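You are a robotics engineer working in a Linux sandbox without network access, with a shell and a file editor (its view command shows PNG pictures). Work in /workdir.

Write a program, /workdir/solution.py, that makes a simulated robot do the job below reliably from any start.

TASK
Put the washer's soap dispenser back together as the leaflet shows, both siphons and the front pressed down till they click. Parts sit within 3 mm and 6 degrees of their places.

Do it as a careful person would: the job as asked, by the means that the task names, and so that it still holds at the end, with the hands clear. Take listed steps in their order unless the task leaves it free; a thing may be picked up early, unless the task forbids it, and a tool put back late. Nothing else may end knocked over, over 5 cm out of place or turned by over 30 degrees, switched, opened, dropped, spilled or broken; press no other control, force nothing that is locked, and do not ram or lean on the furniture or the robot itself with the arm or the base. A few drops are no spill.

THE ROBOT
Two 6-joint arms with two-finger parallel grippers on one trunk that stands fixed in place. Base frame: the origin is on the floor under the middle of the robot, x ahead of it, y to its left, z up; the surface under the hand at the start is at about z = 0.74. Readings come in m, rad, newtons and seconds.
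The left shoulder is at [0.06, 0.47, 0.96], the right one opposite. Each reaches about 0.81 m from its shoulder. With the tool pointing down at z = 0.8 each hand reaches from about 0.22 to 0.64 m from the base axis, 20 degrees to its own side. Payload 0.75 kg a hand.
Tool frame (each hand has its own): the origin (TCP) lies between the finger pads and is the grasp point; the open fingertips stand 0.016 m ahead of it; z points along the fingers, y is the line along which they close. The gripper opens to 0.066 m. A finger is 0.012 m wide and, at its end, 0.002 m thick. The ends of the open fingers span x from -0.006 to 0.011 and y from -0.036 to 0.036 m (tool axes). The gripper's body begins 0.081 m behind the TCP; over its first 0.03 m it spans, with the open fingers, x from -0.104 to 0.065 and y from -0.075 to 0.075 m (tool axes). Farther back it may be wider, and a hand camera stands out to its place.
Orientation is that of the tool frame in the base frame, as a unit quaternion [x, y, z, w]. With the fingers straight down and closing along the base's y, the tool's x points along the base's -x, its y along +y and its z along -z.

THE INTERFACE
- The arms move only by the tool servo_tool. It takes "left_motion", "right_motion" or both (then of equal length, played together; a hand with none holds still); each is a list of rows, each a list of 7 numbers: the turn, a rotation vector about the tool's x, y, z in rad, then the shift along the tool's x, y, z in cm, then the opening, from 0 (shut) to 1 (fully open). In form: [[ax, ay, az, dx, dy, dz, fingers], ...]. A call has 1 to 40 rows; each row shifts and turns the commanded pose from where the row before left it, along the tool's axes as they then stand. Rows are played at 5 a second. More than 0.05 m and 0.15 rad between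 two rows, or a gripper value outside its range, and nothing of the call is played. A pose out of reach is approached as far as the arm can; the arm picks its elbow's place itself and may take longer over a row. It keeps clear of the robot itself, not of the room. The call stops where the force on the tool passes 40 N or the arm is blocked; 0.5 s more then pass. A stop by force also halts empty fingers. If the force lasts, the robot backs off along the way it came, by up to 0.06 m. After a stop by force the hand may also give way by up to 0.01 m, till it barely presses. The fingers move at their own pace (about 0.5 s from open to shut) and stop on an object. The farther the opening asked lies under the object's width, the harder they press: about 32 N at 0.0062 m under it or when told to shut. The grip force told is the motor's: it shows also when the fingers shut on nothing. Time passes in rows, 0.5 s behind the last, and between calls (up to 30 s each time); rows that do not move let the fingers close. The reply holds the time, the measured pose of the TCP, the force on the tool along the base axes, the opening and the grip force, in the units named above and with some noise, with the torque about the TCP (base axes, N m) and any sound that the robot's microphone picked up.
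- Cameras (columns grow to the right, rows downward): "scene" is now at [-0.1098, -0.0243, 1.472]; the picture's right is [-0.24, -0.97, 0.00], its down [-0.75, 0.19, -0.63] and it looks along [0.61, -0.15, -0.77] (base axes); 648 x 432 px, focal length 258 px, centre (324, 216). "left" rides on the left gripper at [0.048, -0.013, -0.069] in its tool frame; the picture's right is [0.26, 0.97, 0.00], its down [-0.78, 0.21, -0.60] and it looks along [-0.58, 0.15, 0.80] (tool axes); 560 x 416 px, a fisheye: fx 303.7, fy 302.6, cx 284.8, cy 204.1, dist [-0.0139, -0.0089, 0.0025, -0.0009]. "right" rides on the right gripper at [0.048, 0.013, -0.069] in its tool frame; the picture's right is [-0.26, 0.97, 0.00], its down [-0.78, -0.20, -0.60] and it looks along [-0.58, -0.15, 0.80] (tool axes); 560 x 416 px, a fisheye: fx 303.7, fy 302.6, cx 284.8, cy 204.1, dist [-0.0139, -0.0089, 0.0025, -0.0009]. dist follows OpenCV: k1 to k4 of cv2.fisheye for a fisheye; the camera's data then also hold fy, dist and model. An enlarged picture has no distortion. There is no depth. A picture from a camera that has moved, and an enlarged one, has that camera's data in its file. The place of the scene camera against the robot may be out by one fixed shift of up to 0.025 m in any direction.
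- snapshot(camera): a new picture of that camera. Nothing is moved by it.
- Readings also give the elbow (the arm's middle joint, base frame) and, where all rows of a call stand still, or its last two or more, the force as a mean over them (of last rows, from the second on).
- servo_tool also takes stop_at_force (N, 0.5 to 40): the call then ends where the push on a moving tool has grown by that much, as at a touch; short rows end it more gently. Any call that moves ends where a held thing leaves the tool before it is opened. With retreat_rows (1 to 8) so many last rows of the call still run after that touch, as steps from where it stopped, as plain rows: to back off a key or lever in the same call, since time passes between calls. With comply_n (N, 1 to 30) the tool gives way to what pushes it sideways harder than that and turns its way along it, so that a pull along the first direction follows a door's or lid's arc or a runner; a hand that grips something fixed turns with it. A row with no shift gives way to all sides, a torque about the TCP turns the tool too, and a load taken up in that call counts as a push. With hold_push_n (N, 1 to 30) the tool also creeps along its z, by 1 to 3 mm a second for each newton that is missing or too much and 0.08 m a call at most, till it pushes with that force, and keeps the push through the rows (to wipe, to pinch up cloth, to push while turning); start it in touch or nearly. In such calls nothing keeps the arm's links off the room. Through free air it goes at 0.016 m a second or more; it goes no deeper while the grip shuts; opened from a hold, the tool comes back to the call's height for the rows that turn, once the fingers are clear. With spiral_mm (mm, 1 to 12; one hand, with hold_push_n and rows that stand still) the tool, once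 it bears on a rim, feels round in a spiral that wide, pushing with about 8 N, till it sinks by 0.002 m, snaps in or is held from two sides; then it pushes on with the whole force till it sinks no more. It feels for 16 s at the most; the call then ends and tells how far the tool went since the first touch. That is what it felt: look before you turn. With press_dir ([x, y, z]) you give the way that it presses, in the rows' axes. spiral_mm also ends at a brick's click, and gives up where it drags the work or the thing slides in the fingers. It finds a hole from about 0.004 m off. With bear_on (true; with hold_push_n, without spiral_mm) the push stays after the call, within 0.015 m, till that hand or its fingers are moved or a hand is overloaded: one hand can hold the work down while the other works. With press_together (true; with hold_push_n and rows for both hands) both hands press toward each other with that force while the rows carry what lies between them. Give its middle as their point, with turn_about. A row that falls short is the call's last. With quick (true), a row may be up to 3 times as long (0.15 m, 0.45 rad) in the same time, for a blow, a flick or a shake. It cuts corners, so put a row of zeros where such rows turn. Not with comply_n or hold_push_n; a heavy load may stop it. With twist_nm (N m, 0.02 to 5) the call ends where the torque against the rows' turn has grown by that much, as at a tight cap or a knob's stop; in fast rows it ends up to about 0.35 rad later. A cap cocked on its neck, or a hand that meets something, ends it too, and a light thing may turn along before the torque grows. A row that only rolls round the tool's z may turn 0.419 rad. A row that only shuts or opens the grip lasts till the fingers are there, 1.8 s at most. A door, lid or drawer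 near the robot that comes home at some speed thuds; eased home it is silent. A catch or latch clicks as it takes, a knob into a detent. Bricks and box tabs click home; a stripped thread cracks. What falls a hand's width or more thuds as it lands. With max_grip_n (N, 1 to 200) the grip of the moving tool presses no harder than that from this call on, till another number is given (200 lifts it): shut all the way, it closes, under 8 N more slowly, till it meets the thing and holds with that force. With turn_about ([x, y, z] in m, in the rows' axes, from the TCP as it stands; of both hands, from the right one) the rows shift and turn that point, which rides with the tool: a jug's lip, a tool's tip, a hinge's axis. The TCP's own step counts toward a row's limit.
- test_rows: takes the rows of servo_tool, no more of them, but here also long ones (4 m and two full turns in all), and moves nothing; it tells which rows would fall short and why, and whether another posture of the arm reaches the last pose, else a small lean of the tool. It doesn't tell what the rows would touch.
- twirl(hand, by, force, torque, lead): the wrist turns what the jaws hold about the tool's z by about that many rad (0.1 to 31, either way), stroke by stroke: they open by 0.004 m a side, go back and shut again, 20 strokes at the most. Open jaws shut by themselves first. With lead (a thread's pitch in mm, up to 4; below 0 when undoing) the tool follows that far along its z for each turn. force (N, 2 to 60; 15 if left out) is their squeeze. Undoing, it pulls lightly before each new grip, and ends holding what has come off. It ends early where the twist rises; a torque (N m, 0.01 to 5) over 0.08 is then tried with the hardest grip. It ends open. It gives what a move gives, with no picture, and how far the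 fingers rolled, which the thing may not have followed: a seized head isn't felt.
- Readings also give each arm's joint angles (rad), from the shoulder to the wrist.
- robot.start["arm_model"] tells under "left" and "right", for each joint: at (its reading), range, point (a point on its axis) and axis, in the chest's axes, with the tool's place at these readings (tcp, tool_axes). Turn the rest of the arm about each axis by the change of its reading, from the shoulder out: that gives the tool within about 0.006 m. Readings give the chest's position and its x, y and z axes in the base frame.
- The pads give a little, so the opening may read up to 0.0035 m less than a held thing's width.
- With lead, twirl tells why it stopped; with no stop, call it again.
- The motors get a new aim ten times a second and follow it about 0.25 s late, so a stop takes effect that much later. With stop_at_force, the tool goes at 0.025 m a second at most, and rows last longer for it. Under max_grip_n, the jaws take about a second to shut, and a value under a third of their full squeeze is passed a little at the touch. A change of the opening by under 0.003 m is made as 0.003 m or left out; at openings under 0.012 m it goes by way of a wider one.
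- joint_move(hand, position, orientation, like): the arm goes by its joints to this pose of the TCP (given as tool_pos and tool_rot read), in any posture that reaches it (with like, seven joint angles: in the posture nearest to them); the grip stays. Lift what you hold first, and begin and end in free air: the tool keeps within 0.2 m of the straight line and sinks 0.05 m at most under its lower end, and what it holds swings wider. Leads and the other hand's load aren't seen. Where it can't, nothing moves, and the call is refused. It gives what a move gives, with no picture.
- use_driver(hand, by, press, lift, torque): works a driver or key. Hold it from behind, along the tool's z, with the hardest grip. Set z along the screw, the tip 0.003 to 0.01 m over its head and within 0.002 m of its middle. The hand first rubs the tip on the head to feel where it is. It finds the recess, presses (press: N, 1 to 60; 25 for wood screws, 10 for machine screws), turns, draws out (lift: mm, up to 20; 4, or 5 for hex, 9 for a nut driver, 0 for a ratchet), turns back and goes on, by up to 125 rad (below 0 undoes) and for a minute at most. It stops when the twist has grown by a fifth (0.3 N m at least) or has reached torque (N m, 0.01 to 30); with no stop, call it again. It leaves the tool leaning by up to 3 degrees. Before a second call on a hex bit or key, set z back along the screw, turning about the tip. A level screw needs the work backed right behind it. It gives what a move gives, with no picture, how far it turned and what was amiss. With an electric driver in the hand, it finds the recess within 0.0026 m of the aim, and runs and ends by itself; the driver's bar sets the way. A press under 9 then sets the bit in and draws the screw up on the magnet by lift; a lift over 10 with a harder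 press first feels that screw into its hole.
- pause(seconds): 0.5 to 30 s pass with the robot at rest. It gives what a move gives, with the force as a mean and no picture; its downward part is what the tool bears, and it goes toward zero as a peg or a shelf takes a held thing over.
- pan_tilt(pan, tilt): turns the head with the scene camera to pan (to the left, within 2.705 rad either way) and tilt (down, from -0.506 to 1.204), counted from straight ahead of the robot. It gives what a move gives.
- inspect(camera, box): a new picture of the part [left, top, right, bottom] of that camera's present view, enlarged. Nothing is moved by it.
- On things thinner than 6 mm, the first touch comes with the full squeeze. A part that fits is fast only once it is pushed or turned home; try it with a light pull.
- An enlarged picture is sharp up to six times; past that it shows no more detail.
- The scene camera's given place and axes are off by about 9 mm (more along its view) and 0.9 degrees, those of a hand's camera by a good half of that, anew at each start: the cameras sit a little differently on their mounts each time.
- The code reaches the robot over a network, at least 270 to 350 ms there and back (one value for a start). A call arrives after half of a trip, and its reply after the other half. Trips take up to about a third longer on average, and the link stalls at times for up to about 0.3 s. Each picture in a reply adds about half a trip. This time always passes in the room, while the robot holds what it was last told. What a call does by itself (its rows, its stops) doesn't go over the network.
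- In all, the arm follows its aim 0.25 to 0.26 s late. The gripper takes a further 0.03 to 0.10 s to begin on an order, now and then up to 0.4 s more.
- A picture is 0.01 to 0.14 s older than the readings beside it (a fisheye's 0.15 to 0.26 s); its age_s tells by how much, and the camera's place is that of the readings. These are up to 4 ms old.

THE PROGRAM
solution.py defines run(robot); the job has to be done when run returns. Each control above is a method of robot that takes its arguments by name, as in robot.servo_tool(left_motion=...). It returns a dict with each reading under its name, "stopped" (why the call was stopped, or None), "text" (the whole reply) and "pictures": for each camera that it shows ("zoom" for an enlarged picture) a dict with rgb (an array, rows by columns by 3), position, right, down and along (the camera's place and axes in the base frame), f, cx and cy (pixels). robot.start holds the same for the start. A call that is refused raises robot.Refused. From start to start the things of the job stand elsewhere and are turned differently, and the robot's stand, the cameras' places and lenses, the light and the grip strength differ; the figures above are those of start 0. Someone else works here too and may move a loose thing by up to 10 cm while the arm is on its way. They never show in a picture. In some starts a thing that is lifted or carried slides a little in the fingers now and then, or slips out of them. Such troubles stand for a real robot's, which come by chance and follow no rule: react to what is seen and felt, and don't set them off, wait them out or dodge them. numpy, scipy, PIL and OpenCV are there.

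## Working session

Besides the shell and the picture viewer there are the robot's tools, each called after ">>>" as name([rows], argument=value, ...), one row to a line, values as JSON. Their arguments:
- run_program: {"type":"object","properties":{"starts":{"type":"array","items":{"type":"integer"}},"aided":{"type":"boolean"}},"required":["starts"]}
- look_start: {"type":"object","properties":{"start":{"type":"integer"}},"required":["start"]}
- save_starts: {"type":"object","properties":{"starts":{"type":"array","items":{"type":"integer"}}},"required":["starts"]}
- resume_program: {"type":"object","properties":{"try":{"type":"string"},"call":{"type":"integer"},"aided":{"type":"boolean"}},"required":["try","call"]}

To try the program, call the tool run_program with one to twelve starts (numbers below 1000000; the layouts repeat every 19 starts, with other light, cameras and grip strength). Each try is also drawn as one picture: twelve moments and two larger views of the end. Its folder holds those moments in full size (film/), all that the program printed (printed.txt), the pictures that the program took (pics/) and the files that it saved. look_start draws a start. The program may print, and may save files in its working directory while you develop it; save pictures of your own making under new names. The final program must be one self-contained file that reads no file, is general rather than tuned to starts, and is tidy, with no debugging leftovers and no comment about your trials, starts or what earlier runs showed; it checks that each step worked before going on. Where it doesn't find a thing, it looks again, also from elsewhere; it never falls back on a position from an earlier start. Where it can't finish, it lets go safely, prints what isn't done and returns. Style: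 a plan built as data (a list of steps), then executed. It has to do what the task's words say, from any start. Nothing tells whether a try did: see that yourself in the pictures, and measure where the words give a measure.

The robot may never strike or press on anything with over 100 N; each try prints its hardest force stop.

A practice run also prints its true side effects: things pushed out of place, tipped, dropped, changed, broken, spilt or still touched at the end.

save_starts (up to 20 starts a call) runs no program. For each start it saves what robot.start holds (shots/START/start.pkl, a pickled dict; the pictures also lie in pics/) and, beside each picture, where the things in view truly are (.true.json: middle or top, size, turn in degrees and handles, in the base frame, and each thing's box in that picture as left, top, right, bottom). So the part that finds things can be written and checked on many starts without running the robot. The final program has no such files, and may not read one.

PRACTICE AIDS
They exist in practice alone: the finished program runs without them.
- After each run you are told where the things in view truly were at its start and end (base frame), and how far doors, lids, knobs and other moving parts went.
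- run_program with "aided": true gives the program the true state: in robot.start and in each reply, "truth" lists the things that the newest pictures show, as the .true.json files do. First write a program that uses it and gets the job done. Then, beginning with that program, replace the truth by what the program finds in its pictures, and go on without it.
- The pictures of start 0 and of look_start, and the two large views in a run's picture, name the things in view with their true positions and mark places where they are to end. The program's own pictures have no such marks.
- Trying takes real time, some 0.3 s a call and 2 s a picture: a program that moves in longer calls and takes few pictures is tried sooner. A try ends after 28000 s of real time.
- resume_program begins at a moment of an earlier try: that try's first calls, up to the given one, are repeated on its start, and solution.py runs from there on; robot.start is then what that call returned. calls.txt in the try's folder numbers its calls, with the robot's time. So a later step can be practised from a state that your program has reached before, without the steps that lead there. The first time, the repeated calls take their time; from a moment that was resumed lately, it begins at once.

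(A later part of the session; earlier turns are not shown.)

```bash
cd /workdir/dev; cat p4_chain.py p5_arm.py p6_things.py
```

```text
# ---------------------------------------------------------------- arm kinematics

class Chain:
    """Forward and inverse kinematics of one arm, over the six joints that move."""

    def __init__(self, model, chest):
        self.used = [i for i, (low, high) in enumerate(model["range"]) if high > low]
        self.zero, self.limits, points, axes = (np.array(model[k])[self.used] for k in ("at", "range", "point", "axis"))
        self.points, self.axes = apply(chest, points), unit(axes @ chest[:3, :3].T)
        self.tool = chest @ pose(model["tcp"], Rotation.from_matrix(np.transpose(model["tool_axes"])).as_rotvec())
        self.shoulder = self.points[1]

    def forward(self, q):
        """The tool's pose and its Jacobian (shift of the TCP, then turn)."""
        turns = Rotation.from_rotvec(self.axes * (q - self.zero)[:, None]).as_matrix()
        R, shift, points, axes = np.eye(3), np.zeros(3), [], []
        for turn, point, axis in zip(turns, self.points, self.axes):
            points.append(R @ point + shift)
            axes.append(R @ axis)
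            R = R @ turn
            shift = points[-1] - R @ point
        T = np.eye(4)
        T[:3, :3], T[:3, 3] = R @ self.tool[:3, :3], R @ self.tool[:3, 3] + shift
        return T, np.vstack([np.cross(axes, T[:3, 3] - points).T, np.transpose(axes)])

    def inverse(self, T, q):
        """The joint angles near q that reach T, or None."""
        for _ in range(40):
            now, J = self.forward(q)
            miss = gap(now, T)
            if np.abs(miss).max() < 1e-5:
                return q
            step = J.T @ np.linalg.solve(J @ J.T + 1e-6 * np.eye(6), miss)
            q = q + step * min(1, .3 / np.abs(step).max())
        return None


# ---------------------------------------------------------------- cameras and arms

TIPS = np.array([3.5, 0, 16]) * MM      # the middle between the fingertips, in the tool's frame
PADS = np.array([3.5, 0, 9]) * MM
BODY = np.array([(x, y, -81) for x in np.linspace(-104, 65, 10) for y in np.linspace(-75, 75, 9)]
                + [(x, y, -60) for x in (35, 50, 65) for y in (-30, -15, 0, 15, 30)]) * MM      # gripper and camera, from below


class Trouble(Exception):
    """A step did not work; lost names the thing that has to be looked for."""

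    def __init__(self, text, lost=None):
        super().__init__(text)
        self.lost = lost


def enlarge(robot, name, camera, points, widest=np.inf):
    """An enlarged picture of the points from the camera at that pose, at most widest (rad) to each side."""
    lens, seen = robot.start["pictures"][name], apply(inv(camera), points)
    size = np.array(lens["rgb"].shape[1::-1])
    if lens.get("model") == "fisheye":
        off_axis = unit(seen[:, :2]) * np.arctan2(np.hypot(*seen[:, :2].T), seen[:, 2])[:, None]
        aspect = np.ones(2)
    else:
        off_axis, aspect = seen[:, :2] / seen[:, 2:], size / size[1]
    pixels = np.clip(lens["f"] * off_axis + [lens["cx"], lens["cy"]], 0, size)
    half = np.clip((np.ptp(pixels, axis=0) / 2 / aspect).max(), size[1] / 12, min(widest * lens["f"], size[1] / 2)) * aspect
    middle = np.clip((pixels.min(0) + pixels.max(0)) / 2, half, size - half)
    return robot.inspect(camera=name, box=np.r_[middle - half, middle + half].astype(int).tolist())["pictures"]["zoom"]


def straighten(picture):
    """A whole fisheye picture, redrawn without its distortion."""
    f, cx, cy = 340, 430, 340
    x, y = np.meshgrid((np.arange(2 * cx) + .5 - cx) / f, (np.arange(2 * cy) + .5 - cy) / f)
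    angle = np.arctan(np.hypot(x, y))
    scale = angle * np.polyval([*picture["dist"][::-1], 1], angle ** 2) / np.hypot(x, y)
    u, v = picture["cx"] - .5 + picture["f"] * scale * x, picture["cy"] - .5 + picture["fy"] * scale * y
    rgb = cv2.remap(picture["rgb"], u.astype(np.float32), v.astype(np.float32), cv2.INTER_CUBIC, borderMode=cv2.BORDER_REPLICATE)
    inside = (u > 0) & (v > 0) & (u < picture["rgb"].shape[1] - 1) & (v < picture["rgb"].shape[0] - 1)
    return {**picture, "rgb": np.maximum(rgb, 1) * inside[..., None], "f": f, "cx": cx, "cy": cy}


class Head:
    """The scene camera, turned to the table."""

    def __init__(self, robot):
        self.robot, self.shift = robot, np.zeros(3)
        robot.pan_tilt(pan=-.1, tilt=.95)
        self.camera = camera_pose(robot.snapshot(camera="scene")["pictures"]["scene"])

    def look(self, points):
        view = View(enlarge(self.robot, "scene", nudge(self.camera, self.shift), points))
        view.camera = nudge(view.camera, self.shift)
        return view


class Arm:
    """Moves one soft arm to true poses, and looks through its hand's camera."""

    BAND = np.array([2.5, 9.5, 7, 1.6, 1.2, 4.2]) * 1e-3        # rad that a joint stays behind, by its friction
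    STIFFNESS = np.array([43, 265, 227, 10, 37, 10.])           # N m / rad
    FULL_WIDTH = 0.066
    LEAST_BEND = 0.34                                           # rad at the elbow; straighter is out of reach

    def __init__(self, robot, side):
        start = robot.start
        self.robot, self.side = robot, side
        self.chain = Chain(start["arm_model"][side], pose(start["chest position"], rotvec(np.transpose(start["chest axes"]))))
        self.clicks = 0
        self._note(start)
        self._forget_lead()
        self.opening = min(1., self.width / self.FULL_WIDTH)
        self.bias = np.zeros(6)
        self.eye = self.mount = inv(self.read) @ camera_pose(start["pictures"][side])

    @property
    def tool(self):
        """The true pose of the tool, as far as it is known."""
        return nudge(self.read, self.bias)

    @property
    def goal_pose(self):
        """The true pose that the tool was last sent to."""
        return nudge(self.chain.forward(self.goal)[0], self.bias)

    def _note(self, reply):
        self.width, self.force = reply[self.side + "_width"], np.array(reply[self.side + "_contact_force"])
        self.q = np.array(reply[self.side + "_joint angles"])[self.chain.used]
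        self._refine(pose(reply[self.side + "_tool_pos"], Rotation.from_quat(reply[self.side + "_tool_rot"]).as_rotvec()))

    def _refine(self, read):
        """Correct the joint angles by the finer reading of the tool's pose."""
        T, J = self.chain.forward(self.q)
        weighted = J.T * np.repeat([10, .25], 3)
        self.q = self.q + np.linalg.solve(weighted @ J + np.eye(6), weighted @ gap(T, read))
        self.read = self.chain.forward(self.q)[0]

    def _forget_lead(self):
        self.aim, self.goal, self.sag, self.way = self.read, self.q, np.zeros(6), np.zeros(6)

    def joints(self, T, near):
        """The joint angles near the given ones for a true pose, or None where it is out of reach."""
        q = self.chain.inverse(nudge(T, -self.bias), near)
        return q if q is not None and self._margin(q) > 0 else None

    def _margin(self, q):
        low, high = self.chain.limits.T
        return min(q[2] - self.LEAST_BEND, 2 * min((q - low).min(), (high - q).min()) - .06)

    def room(self, T):
        """How far (rad) the joints stay from their limits at a true pose; below 0 where it is out of reach."""
        bearing = np.arctan2(*(T[:3, 3] - self.chain.shoulder)[1::-1])
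        q = self.chain.inverse(nudge(T, -self.bias), np.array([bearing, .2, 1.4, 0, 1.5, wrap(bearing - yaw_of(T @ DOWN))]))
        return -1 if q is None else self._margin(wrap(q))

    def path(self, goal, speed=.12, q=None):
        """Joint angles row by row along an eased straight line, turning whichever way the wrist allows; or None."""
        first = self.q if q is None else q
        start = nudge(self.chain.forward(first)[0], self.bias)
        swing, shift = yaw_of(goal @ inv(start)), goal[:3, 3] - start[:3, 3]
        for yaw in (swing, swing - 2 * np.pi * np.sign(swing)):
            lean = rotvec(flat(0, 0, 0, -yaw) @ goal @ inv(start))
            count = int(7.5 * max(np.linalg.norm(shift), (abs(yaw) + np.linalg.norm(lean)) / 4) / speed) + 2
            rows = [first]
            for t in np.arange(1, count + 1) / count:
                s = t * t * (3 - 2 * t)
                T = nudge(nudge(start, np.r_[s * shift, s * lean]), np.r_[0, 0, 0, 0, 0, s * yaw])
                rows.append(self.joints(T, rows[-1]))
                if rows[-1] is None:
                    break
            else:
                return rows
        return None

    def _play(self, poses):
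        """Command the tool through the poses, one a row or more, and let it come to rest."""
        rows = []
        for goal in poses:
            d = gap(self.aim, goal)
            parts = int(max(np.linalg.norm(d[:3]) / .045, np.linalg.norm(d[3:]) / .14)) + 1
            for _ in range(parts):
                shift, turn = d.reshape(2, 3) @ self.aim[:3, :3] / parts
                rows.append([*turn, *(100 * shift), self.opening])
                self.aim = nudge(self.aim, d / parts)
        rows += [[0] * 6 + [self.opening]] * 2
        for at in range(0, len(rows), 40):
            reply = self.robot.servo_tool(**{self.side + "_motion": np.array(rows[at:at + 40]).tolist()})
            self._note(reply)
            self.clicks += any(sound in reply["text"].lower() for sound in ("click", "snap"))
            if reply["stopped"]:
                self._forget_lead()
                raise Trouble("the %s hand was stopped: %s" % (self.side, reply["stopped"]))

    def _route(self, goal, speed, q=None):
        rows = self.path(goal, speed, q)
        if rows is None:
            raise Trouble("the %s hand cannot reach there" % self.side)
        return rows

    def _led(self, q):
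        """The command that leads each joint by its sag and its friction; the shoulder's grows with the reach."""
        reach = np.hypot(*(self.chain.forward(q)[0][:3, 3] - self.chain.shoulder)[:2])
        return self.chain.forward(q + self.sag + self.way * self.BAND * [1, reach / .38, 1, 1, 1, 1])[0]

    def _follow(self, *legs):
        """Go through lists of joint angles."""
        poses = []
        for rows in legs:
            for before, q in zip(rows, rows[1:]):
                self.way = np.where(np.abs(q - before) * (len(rows) - 1) > .2 * self.BAND, np.sign(q - before), self.way)
                poses.append(self._led(q))
        self.goal = legs[-1][-1]
        self._play(poses)

    def move(self, goal, speed=.12):
        """Go to a true pose in a straight line."""
        self._follow(self._route(goal, speed))

    def settle(self, goal, within=MM, point=(0, 0, 0)):
        """Come down to a pose, each joint always from the same side so that its friction repeats, and correct
        until the point (tool frame) is that near the vertical through its goal."""
        sag = self.sag
        for attempt in range(5):
            there = self._route(lifted(goal, 10 * MM), .12)
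            down = self._route(goal, .03, there[-1])
            back = down[0] - np.where(down[-1] - down[0] < -.2 * self.BAND, -1, 1) * (self.BAND / 2 + 3e-3)
            self._follow(there, [down[0], back, back], [back, down[0]], down)
            miss, turn = apply(goal, point) - apply(self.tool, point), np.linalg.norm(gap(self.tool, goal)[3:])
            if miss[2] < (-5 if attempt else -12) * MM:
                self.sag = sag
                raise Trouble("something is under the %s hand" % self.side)
            learnt = (self.goal - self.q) * np.clip(np.linalg.norm(miss) / (3 * MM) + turn / DEG, .4, 1)
            self.sag, self.goal = self.sag + learnt, self.goal - learnt
            if np.hypot(*miss[:2]) < within * (1 + attempt / 8) and abs(miss[2]) < max(1.5 * MM, within) and turn < .5 * DEG + 4 * within:
                return

    def shift(self, by, speed=.02):
        """Go on from the last goal without turning. Returns how far the hand stays short of the new one."""
        goal = nudge(self.goal_pose, np.asarray(by))
        self._follow(self._route(goal, speed, self.goal))
        return goal[:3, 3] - self.tool[:3, 3]

    def _bear(self, newtons, q, trim=0):
        """Lead the joints from the angles q by the torques that push the pads straight down with that force."""
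        T, J = self.chain.forward(q)
        give = newtons * J.T @ np.r_[0, 0, -1, np.cross(T[:3, :3] @ PADS, [0, 0, -1])] / self.STIFFNESS
        self.way, self.goal = np.clip(give / self.BAND, -1, 1), q
        d = gap(self.aim, self._led(q + give + trim))
        count = int(np.linalg.norm(d[:3]) / (3 * MM)) + 1
        self._play([nudge(self.aim, d * (k + 1) / count) for k in range(count)])

    def press(self, most, deepest):
        """Push down harder and harder, keeping the hand from turning, until it clicks, the force is most (N)
        or the hand has sunk by deepest (m); then let up. Returns whether it clicked."""
        start, q, trim, clicks = self.read, self.q, np.zeros(6), self.clicks
        for newtons in np.arange(4, most + 1, 2):
            last = self.clicks > clicks
            self._bear(newtons, q, trim)
            sunk = start[2, 3] - self.read[2, 3]
            q = q + np.linalg.solve(self.chain.forward(q)[1], gap(self.chain.forward(q)[0], lifted(start, -sunk)))
            trim[3:] += .8 * (q - self.q)[3:]
            if last or sunk > deepest or self.force[2] > 35:
                break
        self._bear(0, self.q)
        return self.clicks > clicks

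    def grip(self, width):
        self.opening = width / self.FULL_WIDTH
        self._play([self.aim] * 2)

    def look(self, points=None):
        """A picture of the points, or of all that the camera sees, with the fingers marked as hidden."""
        if points is None:
            view = View(straighten(self.robot.snapshot(camera=self.side)["pictures"][self.side]))
        else:
            view = View(enlarge(self.robot, self.side, self.tool @ self.eye, points, .6))
        self._refine(view.camera @ inv(self.mount))
        view.camera = self.tool @ self.eye
        for hull in Fingers(self.width).hulls(1.2 * MM):
            view.cover(apply(inv(self.eye), hull))
        return view

    def level(self, seen, yaw=None):
        """Learn how the hand truly leans from the seen pose of a thing that stands upright. Returns that pose put right."""
        before = self.tool
        self.bias = self.bias + np.r_[0, 0, 0, rotvec(flat(0, 0, 0, yaw_of(seen) if yaw is None else yaw) @ inv(seen))]
        return self.tool @ inv(before) @ seen

    def find_fingers(self):
        """Measure where the camera sits against the fingertips."""
        fingers = Fingers(self.width)
        tips = np.vstack([fingers.ring(side, z, 22 * MM) for side in (1, -1) for z in (16 * MM, 0)])
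        view = View(enlarge(self.robot, self.side, self.eye, tips, .62))
        guesses = [inv(self.eye) @ pose((0, 0, z)) for z in np.arange(-12, 13, 4) * MM]
        fits = [view.fit(fingers, T, spread(5 * MM, .3 * DEG), blurs=(4, 3, 2, 1.2)) for T in view.search(fingers, guesses, 16 * MM, keep=4)]
        best = max(fits, key=lambda fit: fit.merit)
        if best.quality > .55:
            self.eye = inv(best.T)
        return best.quality > .55


# ---------------------------------------------------------------- the dispenser (sizes in mm, z = 0 at each thing's foot)

def walls(a, b, thick, z0, z1, radius):
    """Four walls round a rectangle with half sides a and b."""
    return [(-a, a, b - thick, b, z0, z1, radius), (-a, a, -b, thick - b, z0, z1, radius),
            (-a, thick - a, thick - b, b - thick, z0, z1, radius), (a - thick, a, thick - b, b - thick, z0, z1, radius)]


def siphon(colour, half_length):
    return Shape(colour, [(-half_length, half_length, -24, 24, 34.7, 37, .4), (-13.8, 13.8, -3, 3, 37, 56, .9)],
                 [(0, 0, 7, 0, 34.7)], step=1.5)


SHAPES = {
    "tray": Shape("white", [(-125, 125, -60, 60, 0, 4.2, .4), *walls(125, 60, 3, 4.2, 50, .4), (-122, 122, 2, 5, 4.2, 50, .4),
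                            (-31.5, -28.5, 5, 57, 4.2, 50, .4), (38.5, 41.5, 5, 57, 4.2, 50, .4),
                            (-125, 111, 60, 64, 40.5, 43.7, .4), (-125, 111, -64, -60, 40.5, 43.7, .4),
                            *[(x, x + 3, y, y + 3.6, 4.2, 46, .2) for x in (-24.9, -18.1) for y in (-57, -1.6)]],
                  [(5, 31, 3.65, 4.2, 36.3), (78, 31, 3.65, 4.2, 36.3)], step=3),
    "board": Shape("grey", [(-180, 180, -90, 90, 0, 6, .5)], step=4),
    "insert": Shape("yellow", [(-41.5, 41.5, -22.5, 22.5, 0, 4, 1.5), *walls(41.5, 22.5, 2, 4, 32, 0), *walls(43.5, 24.5, 2.7, 32, 37, 0),
                               *walls(43.5, 24.5, 2.7, 37, 40, .9), (-3, 3, -21.8, 21.8, 30, 40, .8), (-3, 3, -12.8, 12.8, 40, 64, .9)],
                    step=1.5, corner=6.5),
    "bleach siphon": siphon("green", 24),
    "softener siphon": siphon("blue", 31),
    "divider": Shape("blue", [(-1.6, 1.6, -26.5, 26.5, 0, 2.5, .5), (-1.6, 1.6, -29, 29, 2.5, 44.4, .5), (-3, 3, -13.8, 13.8, 44.4, 64, .9)], step=1.5),
    "front": Shape("grey", [(-5, 13, -80, 80, 0, 80, 3.2), *[(-13, -5, y - 13.2, y + 13.2, 50.5, 53.7, .4) for y in (-43.1, 43.1)],
                            *[(-13, -10.4, y - 13.2, y + 13.2, 27.6, 50.5, .4) for y in (-43.1, 43.1)]]),
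}
```

```bash
cd /workdir/dev; cat p7_job.py
```

```text
class Part:
    """How a part is held and where it belongs. Lengths in mm, angles in degrees."""

    def __init__(self, seat, tab, thick, tips, lean, way, within, clicks=False, turns=(0, 180)):
        self.seat = pose(np.array(seat) * MM)               # in the tray's frame
        self.tab = flat(tab[0] * MM, 0, 0, tab[1] * DEG)    # the fingers close along its y
        self.thick, self.tips = thick * MM, tips * MM       # what lies between the pads, and the height of the fingertips
        self.lean = lean * DEG                              # the best lean of the hand
        self.way = np.array(way) * MM                       # the way in, counted from the seat; it begins in free air
        self.within = within * MM                           # how exactly it has to begin
        self.clicks, self.turns = clicks, np.array(turns) * DEG


def straight(*heights):
    return [(0, 0, z) for z in heights]


# The front goes down outside the wall, comes up against it, and feels from side to side for its hooks to drop in.
HOOK_ON = [(4, 0, 53), (4, 0, 39), (-2, 0, 27), (-2.5, 0, 18), (-3, 2.5, 17.5), (-3.5, -2.5, 17), (-3.5, 0, 16), (-3.5, 0, 8), (-3.5, 0, 0)]

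PARTS = {
    "insert": Part((-76.75, 31, 4.2), (0, 90), 6, 41, -20, straight(49, 37, 25, 12, 0), 1.3),
    "bleach siphon": Part((5, 31, 7), (0, 0), 6, 39, -15, straight(32.5, 22, 11, 0), .9, clicks=True),
    "softener siphon": Part((78, 31, 7), (0, 0), 6, 39, -15, straight(32.5, 22, 11, 0), .9, clicks=True),
    "divider": Part((-20, -27.5, 4.2), (0, 0), 27.6, 46.5, -15, straight(49, 37, 25, 12, 0), 1.1),
    "front": Part((130.3, 0, 0), (4, 90), 18, 59, 0, HOOK_ON, 1.3, clicks=True, turns=(0,)),
}


# ---------------------------------------------------------------- the job

TABLE = 0.74
CLEAR = TABLE + .108                # a height that is clear of everything on the table
FEEL = [(0, 0), (1.5, 0), (0, 1.5), (-1.5, 0), (0, -1.5), (3, 0), (0, 3), (-3, 0), (0, -3), (3, 0), (0, 0)]     # mm
PARK = {"left": flat(.42, .33, 1.02, 0) @ DOWN, "right": flat(.42, -.38, 1.02, 0) @ DOWN}


def pinch(height, yaw=0.0, lean=0.0):
    """The tool's pose with its pads round the z axis and its fingertips down to that height."""
    tips = (-7 * MM * np.sin(lean), 0, height + 4.8 * MM * abs(np.sin(lean)))
    return flat(0, 0, 0, yaw) @ pose(tips) @ DOWN @ pose(turn=(0, lean, 0)) @ pose(-TIPS)


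def box_round(middle, reach):
    """The corners of a flat box on the table."""
    return np.array([(middle[0] + x, middle[1] + y, TABLE + z) for x in (-reach[0], reach[0]) for y in (-reach[1], reach[1]) for z in (0, .06)])


class Job:
    """What is known of the table, and the steps of the plan."""

    def __init__(self, robot):
        self.left, self.right, self.head = Arm(robot, "left"), Arm(robot, "right"), Head(robot)
        self.where = {}     # the pose of each thing, as last seen
        self.seated = []    # the parts that are in the tray
        self.clicked = []   # those of them that have been heard to click
        self.load = None    # the part in the right hand
        self.held = None    # its pose in the tool's frame

    # ---- looking

    def others(self, name):
        """The things that may hide the named one."""
        return [(SHAPES[other], T) for other, T in self.where.items() if other != name]

    def found(self, name, T):
        self.where[name] = T
        if name == "tray":
            self.where.update({part: T @ PARTS[part].seat for part in self.seated})

    def scan(self, view, name, middle, reach):
        """The best fit of a thing that stands upright, turned any way, within reach of a spot."""
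        if name == "tray":
            return view.find(SHAPES[name], flat(*middle, TABLE, 0), reach, np.pi, rise=.03, tip=DEG, tries=6)
        guesses = [flat(*middle, TABLE + 4 * MM, yaw) for yaw in (np.pi / 2, -np.pi / 2)[:3 - len(PARTS[name].turns)]]
        return max((view.find(SHAPES[name], guess, reach, np.pi / 2, rise=5 * MM, tip=(4 if name == "insert" else 1) * DEG, tries=6)
                    for guess in guesses), key=lambda fit: fit.merit)

    def views(self, name):
        """Pictures to look for a thing in, each with the middle and the reach of what it covers."""
        if name in self.where:
            spot = self.where[name][:2, 3]
            yield self.head.look(box_round(spot, .13 + SHAPES[name].bounds[1, [0, 0]] / 2)), spot, .13
        for spot in ((.4, 0), (.4, -.3), (.4, .3)):
            yield self.head.look(box_round(spot, (.22, .24))), spot, .2
        for arm, spot in ((self.right, (.38, -.35)), (self.right, (.38, -.1)), (self.left, (.38, .15))):
            arm.move(flat(spot[0] - .08, spot[1], TABLE + .22, 0) @ DOWN)
            view = arm.look()
            arm.move(PARK[arm.side])
            yield view, spot, .16

    def search(self, name):
        """Look for a thing from one place after another."""
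        for view, spot, reach in self.views(name):
            for other, T in self.where.items():
                if other not in (name, "tray") and name != "tray":
                    view.cover(apply(inv(view.camera) @ T, SHAPES[other].corners), 2)
            fit = self.scan(view, name, spot, reach)
            if fit.quality > .5:
                return self.found(name, fit.T)
        raise Trouble("the %s is not in sight" % name, name)

    def survey(self):
        """Find everything with the scene camera."""
        fit = self.scan(self.head.look(box_round((.41, .12), (.19, .24))), "tray", (.42, .14), .13)
        self.found("tray", fit.T) if fit.quality > .55 else self.search("tray")
        tray = self.where["tray"]
        self.head.shift[2] += TABLE - tray[2, 3]
        self.found("tray", flat(*tray[:2, 3], TABLE, yaw_of(tray)))
        view = self.head.look(box_round((.4, -.27), (.18, .29)))
        self.board = view.find(SHAPES["board"], flat(.4, -.27, TABLE, -np.pi / 2), .12, .4, tip=DEG).T
        for name in PARTS:
            fit = self.scan(view, name, (.4, -.13 if name == "insert" else -.3), .2)
            self.found(name, fit.T) if fit.quality > .5 else self.search(name)
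            view.cover(apply(inv(view.camera) @ self.where[name], SHAPES[name].corners), 2)

    def find_near(self, view, name, reach, tip=4 * DEG):
        """Find a thing in a hand's picture within reach of where it was last seen, or else farther off."""
        shape, others = SHAPES[name], self.others(name)
        fit = view.find(shape, self.where[name], reach, min(8 * DEG, 4 * reach), rise=min(reach / 2, 12 * MM), tip=tip, others=others)
        if fit.quality < .55:
            far = view.find(shape, self.where[name], .1, 30 * DEG, rise=8 * MM, tip=2 * DEG, others=others)
            if far.merit > 1.3 * fit.merit and np.linalg.norm(gap(fit.T, far.T)[:3]) > 8 * MM:
                fit = Fit(far.T, 0, 0)
        if fit.quality < .3:
            raise Trouble("the %s is not where it was" % name, name)
        return fit.T

    def see(self, arm, name, reach):
        """Take a picture of a thing with a hand's camera and find it there."""
        points = apply(self.where[name], [c + d * reach for c in SHAPES[name].corners for d in (-1, 1)])
        return self.find_near(arm.look(None if name == "tray" else points), name, reach)

    # ---- moving

    def over(self, arm, T):
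        """The pose raised until the fingers and what they hold are clear of everything."""
        lowest = apply(T, TIPS)[2]
        if self.load and arm is self.right:
            lowest = apply(T @ self.held, SHAPES[self.load].corners)[:, 2].min()
        return lifted(T, max(0, CLEAR - lowest))

    def rise(self, arm):
        goal = self.over(arm, arm.tool)
        if goal[2, 3] > arm.tool[2, 3] + 5 * MM:
            arm.move(goal, .06)

    def take(self, arm, name, hold, depth, thick):
        """Come down on a thing until the tool has the pose hold in its frame, and shut the fingers on it."""
        arm.grip(thick + 18 * MM)
        for _ in range(4):
            goal = lifted(self.where[name] @ hold, depth + 4 * MM)
            arm.settle(goal, .8 * MM, PADS)
            self.found(name, self.see(arm, name, 10 * MM))
            if np.linalg.norm(gap(arm.tool, self.where[name] @ hold)[:2]) < 1.5 * MM:
                break
        arm.shift(gap(arm.tool, self.where[name] @ hold)[:3] * [0, 0, 1])
        self.found(name, self.see(arm, name, 5 * MM))
        if np.linalg.norm(gap(arm.tool, self.where[name] @ hold)[:3]) > 6 * MM:
            raise Trouble("the %s hand has not got round the %s" % (arm.side, name))
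        held = inv(arm.tool) @ self.where[name]
        arm.grip(0)
        if not thick - 2.5 * MM < arm.width < thick + 2 * MM:
            raise Trouble("the %s hand has missed the %s" % (arm.side, name), name)
        return held

    def clear_away(self):
        """Open the hands that carry nothing and move both out of the way."""
        for arm in (self.left, self.right):
            if arm.opening == 0 and not (self.load and arm is self.right):
                arm.grip(arm.width + 16 * MM)
            self.rise(arm)
            if np.linalg.norm(gap(arm.tool, PARK[arm.side])[:3]) > .03:
                arm.move(PARK[arm.side])

    def get_ready(self):
        self.clear_away()
        for arm in (self.left, self.right):
            arm.find_fingers()

    def recover(self, trouble):
        """Back off after a trouble, and find again what has gone."""
        lost = trouble.lost
        if self.load:
            self.right.grip(0)
            if self.right.width < 2 * MM:
                self.where[self.load], lost, self.load = self.right.tool @ self.held, self.load, None
        self.clear_away()
        if lost:
            self.search(lost)

    # ---- the tray

    def bring_tray(self):
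        """The left hand takes the tray by its middle wall and sets it beside the board, front end first."""
        arm, tray = self.left, self.where["tray"]
        loose = [(SHAPES[name], self.where[name]) for name in PARTS if name not in self.seated + [self.load]]
        edge = max(apply(T, shape.corners)[:, 1].max() for shape, T in loose + [(SHAPES["board"], self.board)])
        spin, goal = (.35, edge + .16), flat(.365, max(.02, edge + .08), TABLE, np.pi)
        tips = (43.5 if self.seated else 32) * MM
        holds = [pose((8 * MM, 3.5 * MM, 0)) @ pinch(tips, yaw) for yaw in (0, np.pi)]
        stops = [tray, flat(*spin, TABLE, yaw_of(tray)), flat(*spin, TABLE, np.pi), goal]
        hold = max(holds, key=lambda hold: min(.5, *(arm.room(T @ hold) for T in stops)) - .05 * abs(wrap(yaw_of(goal @ hold @ DOWN) + .8)))
        arm.move(self.over(arm, tray @ hold))
        self.found("tray", arm.level(self.see(arm, "tray", 45 * MM), yaw_of(tray)))
        shift = (self.where["tray"] - tray)[:3, 3] * [1, 1, 0]
        hold = inv(self.take(arm, "tray", hold, 50 * MM - tips, 3 * MM))
        height = self.where["tray"][2, 3] - TABLE
        for T in [self.where["tray"]] + [nudge(T, shift * [0, 1, 0] + [0, 0, height]) for T in stops[1:]]:
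            arm.move(lifted(T @ hold, 8 * MM), .1)
        arm.settle(T @ hold, 3 * MM)
        self.found("tray", goal)
        self.clear_away()
        self.search("tray")
        miss = gap(self.where["tray"], goal)
        if np.hypot(*miss[:2]) > .03 or abs(miss[5]) > 12 * DEG:
            raise Trouble("the tray has not come along")

    # ---- a part

    def choose(self, name):
        """The grip on a part that leaves the right arm most room, both where it lies and at its seat."""
        arm, part, options = self.right, PARTS[name], []
        for yaw, lean in itertools.product((0, np.pi), np.arange(-35, 11, 5) * DEG):
            hold = part.tab @ pinch(part.tips, yaw, lean)
            room = min(self.room(self.where[name] @ hold), self.seat_for(name, hold)[0])
            cramped = self.cramped(self.where[name] @ hold, name, part.thick + 18 * MM)
            options.append((min(room, .35) - .4 * abs(lean - part.lean) - .3 * cramped, room, hold))
        return max(options, key=lambda option: option[0])[1:]

    def cramped(self, T, name, opening):
        """Whether the hand at that pose comes near anything but the named thing."""
        fingers = [Fingers(opening).ring(side, z * MM) for side in (1, -1) for z in (16, 4, -8, -20)]
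        return any(shape.holds(apply(inv(at) @ T, points), margin).any() for shape, at in self.others(name)
                   for points, margin in ((BODY, 15 * MM), (np.vstack(fingers), 2 * MM)))

    def room(self, T):
        return min(self.right.room(lifted(T, dz)) for dz in (0, CLEAR - TABLE))

    def seat_for(self, name, hold):
        """The way round in its seat (tray's frame) that leaves the arm most room with that grip, and that room."""
        seats = [PARTS[name].seat @ flat(0, 0, 0, turn) for turn in PARTS[name].turns]
        return max(((self.room(self.where["tray"] @ seat @ hold), seat) for seat in seats), key=lambda option: option[0])

    def pinched(self, name, held):
        """The pose in the hand with the tab flat between the pads."""
        tab = held @ PARTS[name].tab
        across = tab[:3, 1] * np.sign(tab[1, 1])
        held = pose(PADS, np.cross(across, [0, 1, 0])) @ pose(-PADS) @ held
        return nudge(held, np.array([0, -(held @ PARTS[name].tab)[1, 3], 0]))

    def check_load(self):
        if self.right.width < 2 * MM:
            raise Trouble("the %s has slipped out of the fingers" % self.load, self.load)

    def see_load(self, view):
        """Find how the part lies between the pads: it may have slid or swung there."""
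        arm, name, fits = self.right, self.load, []
        for drop, swing in itertools.product((0, 6 * MM, 12 * MM), (0, -9 * DEG, 9 * DEG)):
            slip = pose(PADS + drop * -arm.tool[2, :3], (0, swing, 0)) @ pose(-PADS)
            start = inv(arm.eye) @ self.pinched(name, slip @ self.held)
            lever = np.eye(6)
            lever[:3, 3:] = np.cross(apply(inv(arm.eye), PADS) - start[:3, 3], np.eye(3))
            axes = np.kron(np.eye(2), arm.eye[:3, :3]) @ lever
            belief = axes.T @ np.diag(np.array([3 * MM, .7 * MM, 3 * MM, .7 * DEG, 5 * DEG, .7 * DEG]) ** -2.) @ axes
            fits.append(view.fit(SHAPES[name], start, belief, [(SHAPES["tray"], inv(view.camera) @ self.where["tray"])]))
            if fits[0].quality > .65:
                break
        fit = max(fits, key=lambda fit: fit.quality + .08 * (fit is fits[0]))
        if fit.quality < .25:
            raise Trouble("the %s is not seen in the hand" % name)
        self.held = arm.eye @ fit.T
        self.where[name] = arm.tool @ self.held

    def see_both(self, reach):
        """Look at the held part and the tray in one picture."""
        self.check_load()
        arm, first = self.right, reach > 20 * MM
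        view = arm.look()
        self.see_load(view)
        tray = self.find_near(view, "tray", reach, (3 if first else .4) * DEG)
        self.found("tray", arm.level(tray) if first else tray)

    def fetch(self, name):
        """Take a part by its tab and lift it."""
        arm, part = self.right, PARTS[name]
        room, hold = self.choose(name)
        if room < 0:
            self.clear_away()
            self.bring_tray()
            room, hold = self.choose(name)
        arm.grip(part.thick + 18 * MM)
        arm.move(self.over(arm, self.where[name] @ hold))
        self.found(name, self.see(arm, name, 35 * MM))
        self.held = self.pinched(name, self.take(arm, name, hold, SHAPES[name].bounds[1, 2] - part.tips, part.thick))
        self.load = name
        self.rise(arm)
        self.check_load()

    def line_up(self, seat):
        """Hold the part where its way in begins."""
        arm, part = self.right, PARTS[self.load]
        start = pose(part.way[0]) @ seat
        for higher in (12 * MM, 0, 0, 0):
            goal = lifted(self.where["tray"] @ start, higher) @ inv(self.held)
            arm.settle(goal, 3 * MM if higher else .7 * part.within, self.held[:3, 3])
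            self.see_both(6 * MM)
            miss = gap(arm.tool @ self.held, self.where["tray"] @ start)
            if not higher and np.hypot(*miss[:2]) < part.within and np.linalg.norm(miss[3:]) < 1.5 * DEG:
                break
        return miss[2]

    def let_down(self, too_low):
        """Follow the part's way in, feeling round where it catches. Returns whether it has gone in."""
        arm, axes = self.right, self.where["tray"][:3, :3]
        steps = np.diff(PARTS[self.load].way, axis=0)
        steps[0, 2] += too_low
        for step, after in zip(steps, [*steps[1:], None]):
            short = arm.shift(axes @ step)[2]
            if short < -4 * MM and (after is None or after[2] < -2 * MM):
                for aside in np.diff(FEEL, axis=0) * MM:
                    short = arm.shift(axes @ [*aside, 0])[2]
                    if short > -2.5 * MM:
                        break
                else:
                    return after is None and short > -7 * MM
        return True

    def lower(self):
        """Carry the part to the tray and let it down into its seat."""
        arm, name = self.right, self.load
        room, seat = self.seat_for(name, inv(self.held))
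        if room < 0:
            self.clear_away()
            self.bring_tray()
            room, seat = self.seat_for(name, inv(self.held))
        arm.move(self.over(arm, self.where["tray"] @ pose((0, 50 * MM, 0)) @ seat @ inv(self.held)))
        self.see_both(30 * MM)
        arm.move(self.over(arm, self.where["tray"] @ seat @ inv(self.held)))
        for _ in range(4):
            too_low, top = self.line_up(seat), arm.tool[2, 3]
            if self.let_down(too_low):
                return self.check_load()
            arm.shift([0, 0, top + 10 * MM - arm.goal_pose[2, 3]])
            self.see_both(12 * MM)
        raise Trouble("the %s does not go into its seat" % name)

    def off_seat(self, name):
        """Look at a part in the tray. Returns how far (m) and by what turn (rad) it is off its seat."""
        arm, part = self.right, PARTS[name]
        self.found("tray", arm.level(self.see(arm, "tray", 10 * MM)))
        self.found(name, self.see(arm, name, 10 * MM))
        return min((gap(self.where["tray"] @ part.seat @ flat(0, 0, 0, turn), self.where[name]) for turn in part.turns),
                   key=lambda miss: abs(miss[5]))

    def put_in(self, name):
        arm, part = self.right, PARTS[name]
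        if self.load is None:
            self.fetch(name)
        self.lower()
        self.where[name], self.load = arm.tool @ self.held, None
        if arm.press(34 if part.clicks else 4, 10 * MM):
            self.clicked.append(name)
        arm.grip(part.thick + 14 * MM)
        self.rise(arm)
        miss = self.off_seat(name)
        if name not in self.clicked and (np.hypot(*miss[:2]) > 3 * MM or miss[2] > 4 * MM or np.linalg.norm(miss[3:]) > 6 * DEG):
            raise Trouble("the %s is not in its seat" % name)
        if part.clicks and name not in self.clicked:
            raise Trouble("the %s has not clicked" % name)
        self.seated.append(name)


PLAN = [
    ("get_ready",),
    ("survey",),
    ("bring_tray",),
    ("put_in", "insert"),
    ("put_in", "bleach siphon"),
    ("put_in", "softener siphon"),
    ("put_in", "divider"),
    ("put_in", "front"),
    ("clear_away",),
]
TRIES = 3


def run(robot):
    job = Job(robot)
    for step, *things in PLAN:
        trouble = None
        for _ in range(TRIES):
            try:
                if trouble:
                    job.recover(trouble)
                getattr(job, step)(*things)
                break
            except Trouble as new:
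                trouble = new
                print("Trouble:", trouble)
        else:
            print("Not done:", step, *things)
            return
```

```bash
cd /workdir/dev; cat dbg.py mk.py sm.py lg.sh sh.py lib.py t16.py; ls /workdir/runs | tail -20
```

```text
# ================================================================ development hooks
import pickle as _pk, time as _time, traceback as _tb
np.set_printoptions(precision=1, suppress=True, linewidth=200)
_LOG = open("log.txt", "w"); _S = dict(n=0, depth=0, t=0, view=None, items=[], job=None, tag="")
_NAME = {id(s): n for n, s in SHAPES.items()}
def _log(*a): print("%3d %5.0f" % (_S["n"], _S["t"]), "  " * _S["depth"] + " ".join(str(x) for x in a), file=_LOG, flush=True)
def _f(d): return "%s mm %s deg" % (d[:3] * 1e3, d[3:] / DEG)
def _p(T): return "(%.1f %.1f %.1f) yaw %.1f tilt %.1f" % (*(T[:3, 3] * 1e3), yaw_of(T) / DEG, tilt_of(T) / DEG)
def _flush():
    v = _S["view"]
    if v is None: return
    im = v.rgb[:, :, ::-1]; im = np.ascontiguousarray(np.clip(im * 235 / np.percentile(im, 99), 0, 255).astype("u1"))
    txt = ["%d %s" % (v._n, v._tag)]
    for shape, T, others, q in _S["items"]:
        _, px, _, sg = v.edges(shape, T, others)
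        for p in px: cv2.circle(im, tuple(np.rint(p * 16).astype(int)), 13, (0, 0, 255) if _NAME.get(id(shape)) == "tray" else (255, 0, 255), -1, cv2.LINE_AA, 4)
        txt.append("%s %.2f" % (_NAME.get(id(shape), "")[:6], q))
    for c, w in (((0, 0, 0), 3), ((255, 255, 255), 1)): cv2.putText(im, " ".join(txt), (5, 18), 0, .55, c, w)
    cv2.imwrite("v%03d.jpg" % v._n, im, [cv2.IMWRITE_JPEG_QUALITY, 85])
    with open("views.pkl", "ab") as f: _pk.dump((cv2.imencode(".png", v.rgb.astype("u1"))[1], v.f, v.centre, v._n, v._tag, v.camera, np.packbits(v.hidden), v._calls, [(_NAME.get(id(s)), T, [(_NAME[id(a)], b) for a, b in o], q) for s, T, o, q in _S["items"]]), f)
    _S["view"] = None
_vi = View.__init__
def _init(self, p):
    _flush(); _vi(self, p); self._n, self._tag, self._calls, self._in = _S["n"], _S["tag"], [], 0; _S["view"], _S["items"] = self, []
View.__init__ = _init
_find, _fit = View.find, View.fit
def _findw(self, shape, guess, *a, **k):
    self._in += 1; t = _time.process_time(); F = _find(self, shape, guess, *a, **k); self._in -= 1
    back = inv(self.camera); self._calls.append((_NAME[id(shape)], guess, a, {**k, "others": [(_NAME[id(s)], T) for s, T in k.get("others", ())]}))
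    if self is _S["view"]: _S["items"].append((shape, back @ F.T, [(s, back @ T) for s, T in k.get("others", ())], F.quality))
    _log("find", _NAME[id(shape)], "q%.2f n%d" % (F.quality, F.count), _p(F.T), "d", _f(gap(guess, F.T)), "%.1fs" % (_time.process_time() - t)); return F
def _fitw(self, shape, start, belief=None, others=(), **k):
    F = _fit(self, shape, start, belief, others, **k)
    if not self._in and id(shape) in _NAME:
        _S["fits"].append((shape, F.T, others, F.quality))
    return F
View.find = _findw
View.fit = lambda self, shape, start, belief=None, others=(), blurs=(3, 2, 1.2, 1.2): _fitw(self, shape, start, belief, others, blurs=blurs)
def _wrap(cls, name, after):
    f = getattr(cls, name)
    def g(self, *a, **k):
        n = _S["n"]; r = f(self, *a, **k); _log(name, after(self, a, k, r, _S["n"] - n)); return r
    setattr(cls, name, g)
_wrap(Arm, "move", lambda s, a, k, r, n: "%s bend %.2f miss %s" % (_p(a[0] @ DOWN), s.q[2], _f(gap(a[0], s.tool))))
_wrap(Arm, "settle", lambda s, a, k, r, n: "x%d bend %.2f miss %s" % (n, s.q[2], _f(gap(a[0], s.tool))))
_wrap(Arm, "shift", lambda s, a, k, r, n: "%s short %s F %s" % (np.array(a[0]) * 1e3, r * 1e3, s.force))
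_wrap(Arm, "press", lambda s, a, k, r, n: "clicked %s after %d" % (r, n))
_wrap(Arm, "_bear", lambda s, a, k, r, n: "%.0f N: %s F %s clicks %d w %.1f" % (a[0], _p(s.tool @ DOWN), s.force, s.clicks, s.width * 1e3))
_wrap(Arm, "grip", lambda s, a, k, r, n: "%.1f -> %.1f" % (a[0] * 1e3, s.width * 1e3))
_wrap(Arm, "find_fingers", lambda s, a, k, r, n: "%s %s" % (r, s.eye[:3, 3] * 1e3))
_wrap(Arm, "level", lambda s, a, k, r, n: "bias %s" % (s.bias[3:] / DEG))
_fo = Arm._follow
def _follow(self, *legs):
    _fo(self, *legs)
    with open("joints.pkl", "ab") as f: _pk.dump((_S["n"], self.side, len(legs), [np.array(l) for l in legs], self.q, self.sag, self.way, self.force), f)
Arm._follow = _follow
_S["fits"] = []; _sl = Job.see_load
def _see_load(self, view):
    _S["fits"].clear(); before = self.held
    try: _sl(self, view)
    finally:
        fs = _S["fits"]; it = max(fs, key=lambda it: it[3] + .08 * (it is fs[0])); _S["items"].append(it)
        _log("fit", self.load, "q%.2f first %.2f" % (it[3], fs[0][3]), "d", _f(gap(before, self.held)))
Job.see_load = _see_load
def _rel(job, name):
    T = inv(job.where["tray"] @ PARTS[name].seat) @ job.right.tool @ job.held
    if T[0, 0] < 0: T = T @ flat(0, 0, 0, np.pi)
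    return "off seat " + _f(gap(np.eye(4), T)) + " pads " + _f(gap(np.eye(4), inv(job.held) @ pose(PADS)))[:20]
_wrap(Job, "see_both", lambda s, a, k, r, n: _rel(s, s.load))
_wrap(Job, "off_seat", lambda s, a, k, r, n: "%s %s" % (a[0], _f(r)))
_wrap(Job, "line_up", lambda s, a, k, r, n: "%d calls" % n)
_wrap(Job, "choose", lambda s, a, k, r, n: "room %.2f hold %s" % (r[0], _p(r[1] @ DOWN)))
def _step(name):
    f = getattr(Job, name)
    def g(self, *a, **k):
        _S["job"] = self; _S["tag"] = " ".join([name, *[x for x in a if isinstance(x, str)]]); _log("==", _S["tag"])
        if _S["depth"] == 0:
            with open("state%03d.pkl" % _S["n"], "wb") as o: _pk.dump((name, [x if isinstance(x, str) else (str(x), x.lost) for x in a], _state(self), _S.get("step")), o)
            if name != "recover": _S["step"] = (name, *a)
        _S["depth"] += 1
        try: return f(self, *a, **k)
        except Trouble as e: _log("!! TROUBLE", e); raise
        finally: _S["depth"] -= 1
    setattr(Job, name, g)
def _state(job):
    plain = lambda o: {k: v for k, v in vars(o).items() if k not in ("robot", "chain")}
    return {k: plain(v) if isinstance(v, (Arm, Head)) else v for k, v in vars(job).items()}
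for _n in {s[0] for s in PLAN} - {"clear_away"} | {"recover"}: _step(_n)
class _Robot:
    def __init__(self, r): self._r, self.start, self.Refused = r, r.start, r.Refused
    def __getattr__(self, name):
        def call(**k):
            r = getattr(self._r, name)(**k); _S["n"] += 1; _S["t"] = r.get("time", _S["t"])
            extra = [l for l in r["text"].splitlines() if not l.startswith(("time", "left_", "right_", "chest", "head", "left joints", "right joints", "stops so far"))]
            if name == "servo_tool" and extra: _log("   >", " | ".join(extra)[:260])
            return r
        return call
_run = run
def run(robot):
    try:
        if _RESUME:
            import base64, zlib
            start, n, (name, a, state, step) = _pk.loads(zlib.decompress(base64.b64decode(_RESUME)))
            r = _Robot(robot); r.start = start; _S["n"] = n
            with open("start.pkl", "wb") as o: _pk.dump(start, o)
            for side in ("left", "right", "scene"): start["pictures"][side]["rgb"] = np.zeros(start["pictures"][side]["rgb"], "u1")
            def init(job, robot):
                job.left, job.right, job.head = Arm(r, "left"), Arm(r, "right"), object.__new__(Head); job.head.robot = r
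                for k, v in state.items():
                    if k in ("left", "right", "head"): vars(getattr(job, k)).update(v)
                    else: setattr(job, k, v)
                if name == "recover": _S["step"] = step; job.recover(Trouble(*a[0]))
            Job.__init__ = init
            del PLAN[:PLAN.index(step if name == "recover" else (name, *a))]
            _run(r)
        else:
            with open("start.pkl", "wb") as o: _pk.dump({**{k: v for k, v in robot.start.items() if k != "truth"}, "pictures": {k: {**v, "rgb": v["rgb"].shape} for k, v in robot.start["pictures"].items()}}, o)
            _run(_Robot(robot))
    except Exception: _log(_tb.format_exc()); print(_tb.format_exc()[-600:])
    finally: _flush()
"""mk.py [final | RUN CALL]: builds solution.py"""
import sys,glob,pickle,base64,zlib,os,re
D=os.path.dirname(os.path.abspath(__file__))
src=''.join(open(f).read() for f in sorted(glob.glob(D+'/p[0-9]_*.py')))
a=sys.argv[1:]
if a[:1]!=['final']:
    res=''
    if a:
        st=pickle.load(open(f'{D}/../runs/{a[0]}/start.pkl','rb'))
        res=base64.b64encode(zlib.compress(pickle.dumps((st,int(a[1]),pickle.load(open(f'{D}/../runs/{a[0]}/state{int(a[1]):03d}.pkl','rb')))))).decode()
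    src+=open(D+'/dbg.py').read()+'_RESUME = %r\n'%res
compile(src,'s','exec'); open(D+'/../solution.py','w').write(src)
"""sm.py FROM [TO]: short summaries"""
import sys,glob,re
lo=int(sys.argv[1]); hi=int(sys.argv[2]) if len(sys.argv)>2 else 9999
for r in sorted(glob.glob('/workdir/runs/*')):
    n=r.split('/')[-1]
    if not n[:3].isdigit() or not lo<=int(n[:3])<=hi: continue
    try: L=open(r+'/log.txt').read().splitlines()
    except OSError: print(n,'no log'); continue
    print('#',n,L[-1][:9] if L else ''); cur=''; q={}; out=[]
    def flush():
        global cur,q,out
        if cur and (q or out): print('  ',cur,' '.join('%s%.2f'%kv for kv in q.items()),'|',' '.join(out))
        q={}; out=[]
    lastf=''; lastz=0
    for l in L:
        t=l[10:].strip()
        if t.startswith('=='): flush(); lastz=0; cur=l[:3]+' '+t[3:].replace('put_in ','')[:8]
        elif m:=re.match(r'(find|fit) (\w+).*? q([\d.]+)',t):
            k='h' if m[1]=='fit' else 't' if m[2]=='tray' else 'p'; q[k]=min(q.get(k,1),float(m[3]))
        elif t.startswith('!!'): out.append('@%s %s'%(l[:3],t[11:100].replace('the right hand was stopped: stopped in ','')))
        elif t.startswith('see_both'):
            z=float(re.findall(r'-?[\d.]+',t.split('pads')[1])[2]); off=re.findall(r'-?[\d.]+',t)[:2]
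            if abs(z-lastz)>2: out.append('z%.0f'%z); lastz=z
        elif t.startswith('line_up'): out.append('L%s(%s,%s)'%(t.split()[1],*off))
        elif t.startswith('shift') and out and out[-1][0] in 'Ls': out.append('s%.0f'%float(re.search(r'short \[(.*?)\]',t)[1].split()[-1]))
        elif t.startswith('_bear') and not t.startswith('_bear 0'): lastf=t.split()[1]
        elif t.startswith('press'): out.append(('click' if 'True' in t else 'press')+lastf)
        elif t.startswith('off_seat'): out.append('['+' '.join('%.0f'%float(x) for x in re.findall(r'-?[\d.]+',t))+']')
        elif t.startswith('>') and 'heard: snap' not in t and 'stop' not in t: out.append('@%s %s'%(l[:3],t[:50]))
        elif 'Traceback' in t or 'Error' in l: out.append(l[:100])
    flush()
#!/bin/bash
# lg.sh RUN lo hi [filter]
awk -v lo=$2 -v hi=$3 '$1>=lo && $1<=hi' /workdir/runs/$1*/log.txt | grep -v "stops so far" | grep -Ev "${4:-^$}" | sed -E 's/ +/ /g; s/\[ /[/g; s/ [0-9.]+s$//' | cut -d' ' -f1,3- | cut -c1-160
"""sh.py RUN [from to] [cols] [size]: sheet of the overlays"""
import sys,glob,cv2,numpy as np
a=sys.argv; run=glob.glob('/workdir/runs/'+a[1]+'*')[0]; fs=sorted(glob.glob(run+'/v*.jpg'))
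if len(a)>2:
    if ',' in a[2]: fs=[f for f in fs if int(f[-7:-4]) in map(int,a[2].strip(',').split(','))]
    else: lo,hi=map(int,a[2].split('-')); fs=[f for f in fs if lo<=int(f[-7:-4])<=hi]
cols=int(a[3]) if len(a)>3 else 4; n=int(a[4]) if len(a)>4 else 420
ims=[]
for f in fs:
    im=cv2.imread(f); s=n/max(im.shape[:2]); im=cv2.resize(im,None,fx=s,fy=s,interpolation=cv2.INTER_AREA if s<1 else cv2.INTER_CUBIC); ims.append(np.pad(im,((0,n-im.shape[0]),(0,n-im.shape[1]),(0,0))))
while len(ims)%cols: ims.append(ims[0]*0)
cv2.imwrite('/tmp/a.jpg',np.vstack([np.hstack(ims[i:i+cols]) for i in range(0,len(ims),cols)]))
import os,pickle
D=os.path.dirname(os.path.abspath(__file__))
for _f in ('p1_geom','p2_shape','p3_view','p4_chain','p5_arm','p6_things','p7_job'): exec(compile(open(f'{D}/{_f}.py').read(),_f,'exec'))
def draw(v,items,s=1.0,gain=None,txt=''):
    im=v.rgb[:,:,::-1]; im=np.clip(im*(gain or 235/np.percentile(im,99)),0,255).astype('u1')
    im=cv2.resize(im,None,fx=s,fy=s,interpolation=cv2.INTER_CUBIC)
    for it in items:
        pl,px,n,sg=v.edges(it[0],it[1],it[2] if len(it)>2 else ())
        for p,g in zip(px,sg): cv2.circle(im,tuple(np.rint(((p+.5)*s-.5)*16).astype(int)),int(16*.9),(0,0,255) if g else (255,0,255),-1,cv2.LINE_AA,4)
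    cv2.putText(im,txt,(5,16),0,.5,(0,0,0),3);cv2.putText(im,txt,(5,16),0,.5,(255,255,255),1)
    return im
def sheet(ims,out,cols=4):
    h=max(i.shape[0] for i in ims);w=max(i.shape[1] for i in ims)
    ims=[np.pad(i,((0,h-i.shape[0]),(0,w-i.shape[1]),(0,0))) for i in ims]
    while len(ims)%cols: ims.append(ims[0]*0)
    cv2.imwrite(out,np.vstack([np.hstack(ims[i:i+cols]) for i in range(0,len(ims),cols)]))
np.set_printoptions(precision=2,suppress=True,linewidth=170)
def fmt(d): return f'{d[:3]*1e3} mm {d[3:]/DEG} deg'
def rd(r,h): return pose(r[h+'_tool_pos'],Rotation.from_quat(r[h+'_tool_rot']).as_rotvec())
def unfish(c,f=450,n=560):
    u,v=np.meshgrid(np.arange(n),np.arange(n)); x=(u+.5-n/2)/f; y=(v+.5-n/2)/f; r=np.hypot(x,y); t=np.arctan(r); k=c['dist']; td=t*(1+k[0]*t**2+k[1]*t**4+k[2]*t**6+k[3]*t**8)
    im=cv2.remap(c['rgb'],(c['cx']-.5+c['f']*td*x/r).astype('f4'),(c['cy']-.5+c['fy']*td*y/r).astype('f4'),cv2.INTER_CUBIC)
    return {**c,'rgb':im,'f':f,'cx':n/2,'cy':n/2}
import json,glob
def views(run):
    """{n: (View, calls, items)} of a run"""
    run=glob.glob('/workdir/runs/'+run+'*')[0]; rec=[]
    with open(run+'/views.pkl','rb') as f:
        while True:
            try: rec.append(pickle.load(f))
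            except EOFError: break
    out={}
    for png,f,c,n,tag,cam,hid,calls,items in rec:
        v=View(dict(rgb=cv2.imdecode(png,1),f=f,cx=c[0]+.5,cy=c[1]+.5,right=cam[:3,0],down=cam[:3,1],along=cam[:3,2],position=cam[:3,3])); v.tag=tag
        v.hidden=np.unpackbits(hid)[:v.hidden.size].reshape(v.hidden.shape).copy()
        out[n]=v,[(SHAPES[s],g,a,{**k,'others':[(SHAPES[o],T) for o,T in k['others']]}) for s,g,a,k in calls],[(SHAPES.get(s),T,[(SHAPES[o],U) for o,U in oo],q) for s,T,oo,q in items]
    return out
from lib import *
import sys
V=views(sys.argv[1]); ims=[]
for n in map(int,sys.argv[2].split(',')):
    v,calls,items=V[n]
    parts=[it for it in items if it[0] is not None and it[0] is not SHAPES['tray']]
    its=[max(parts,key=lambda it:it[3]+.08*(it is parts[0]))] if parts else []
    its+=[it for it in items if it[0] is SHAPES['tray']][:1]
    x0,y0,x1,y1=map(int,sys.argv[3].split(',')); s=float(sys.argv[4])
    im=draw(v,[it[:3] for it in its],s); im=im[int(y0*s):int(y1*s),int(x0*s):int(x1*s)].copy(); cv2.putText(im,'%d '%n+' '.join('%.2f'%it[3] for it in its),(5,20),0,.7,(0,255,255),2); ims.append(im)
sheet(ims,'/tmp/a.jpg',int(sys.argv[5]))
018_start0
019_start0
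020_start0
021_start0
022_start0
023_start1
023_start2
023_start3
023_start4
024_start1
024_start4
024_start5
024_start6
024_start7
025_start10
025_start11
025_start12
025_start5
025_start8
025_start9
```

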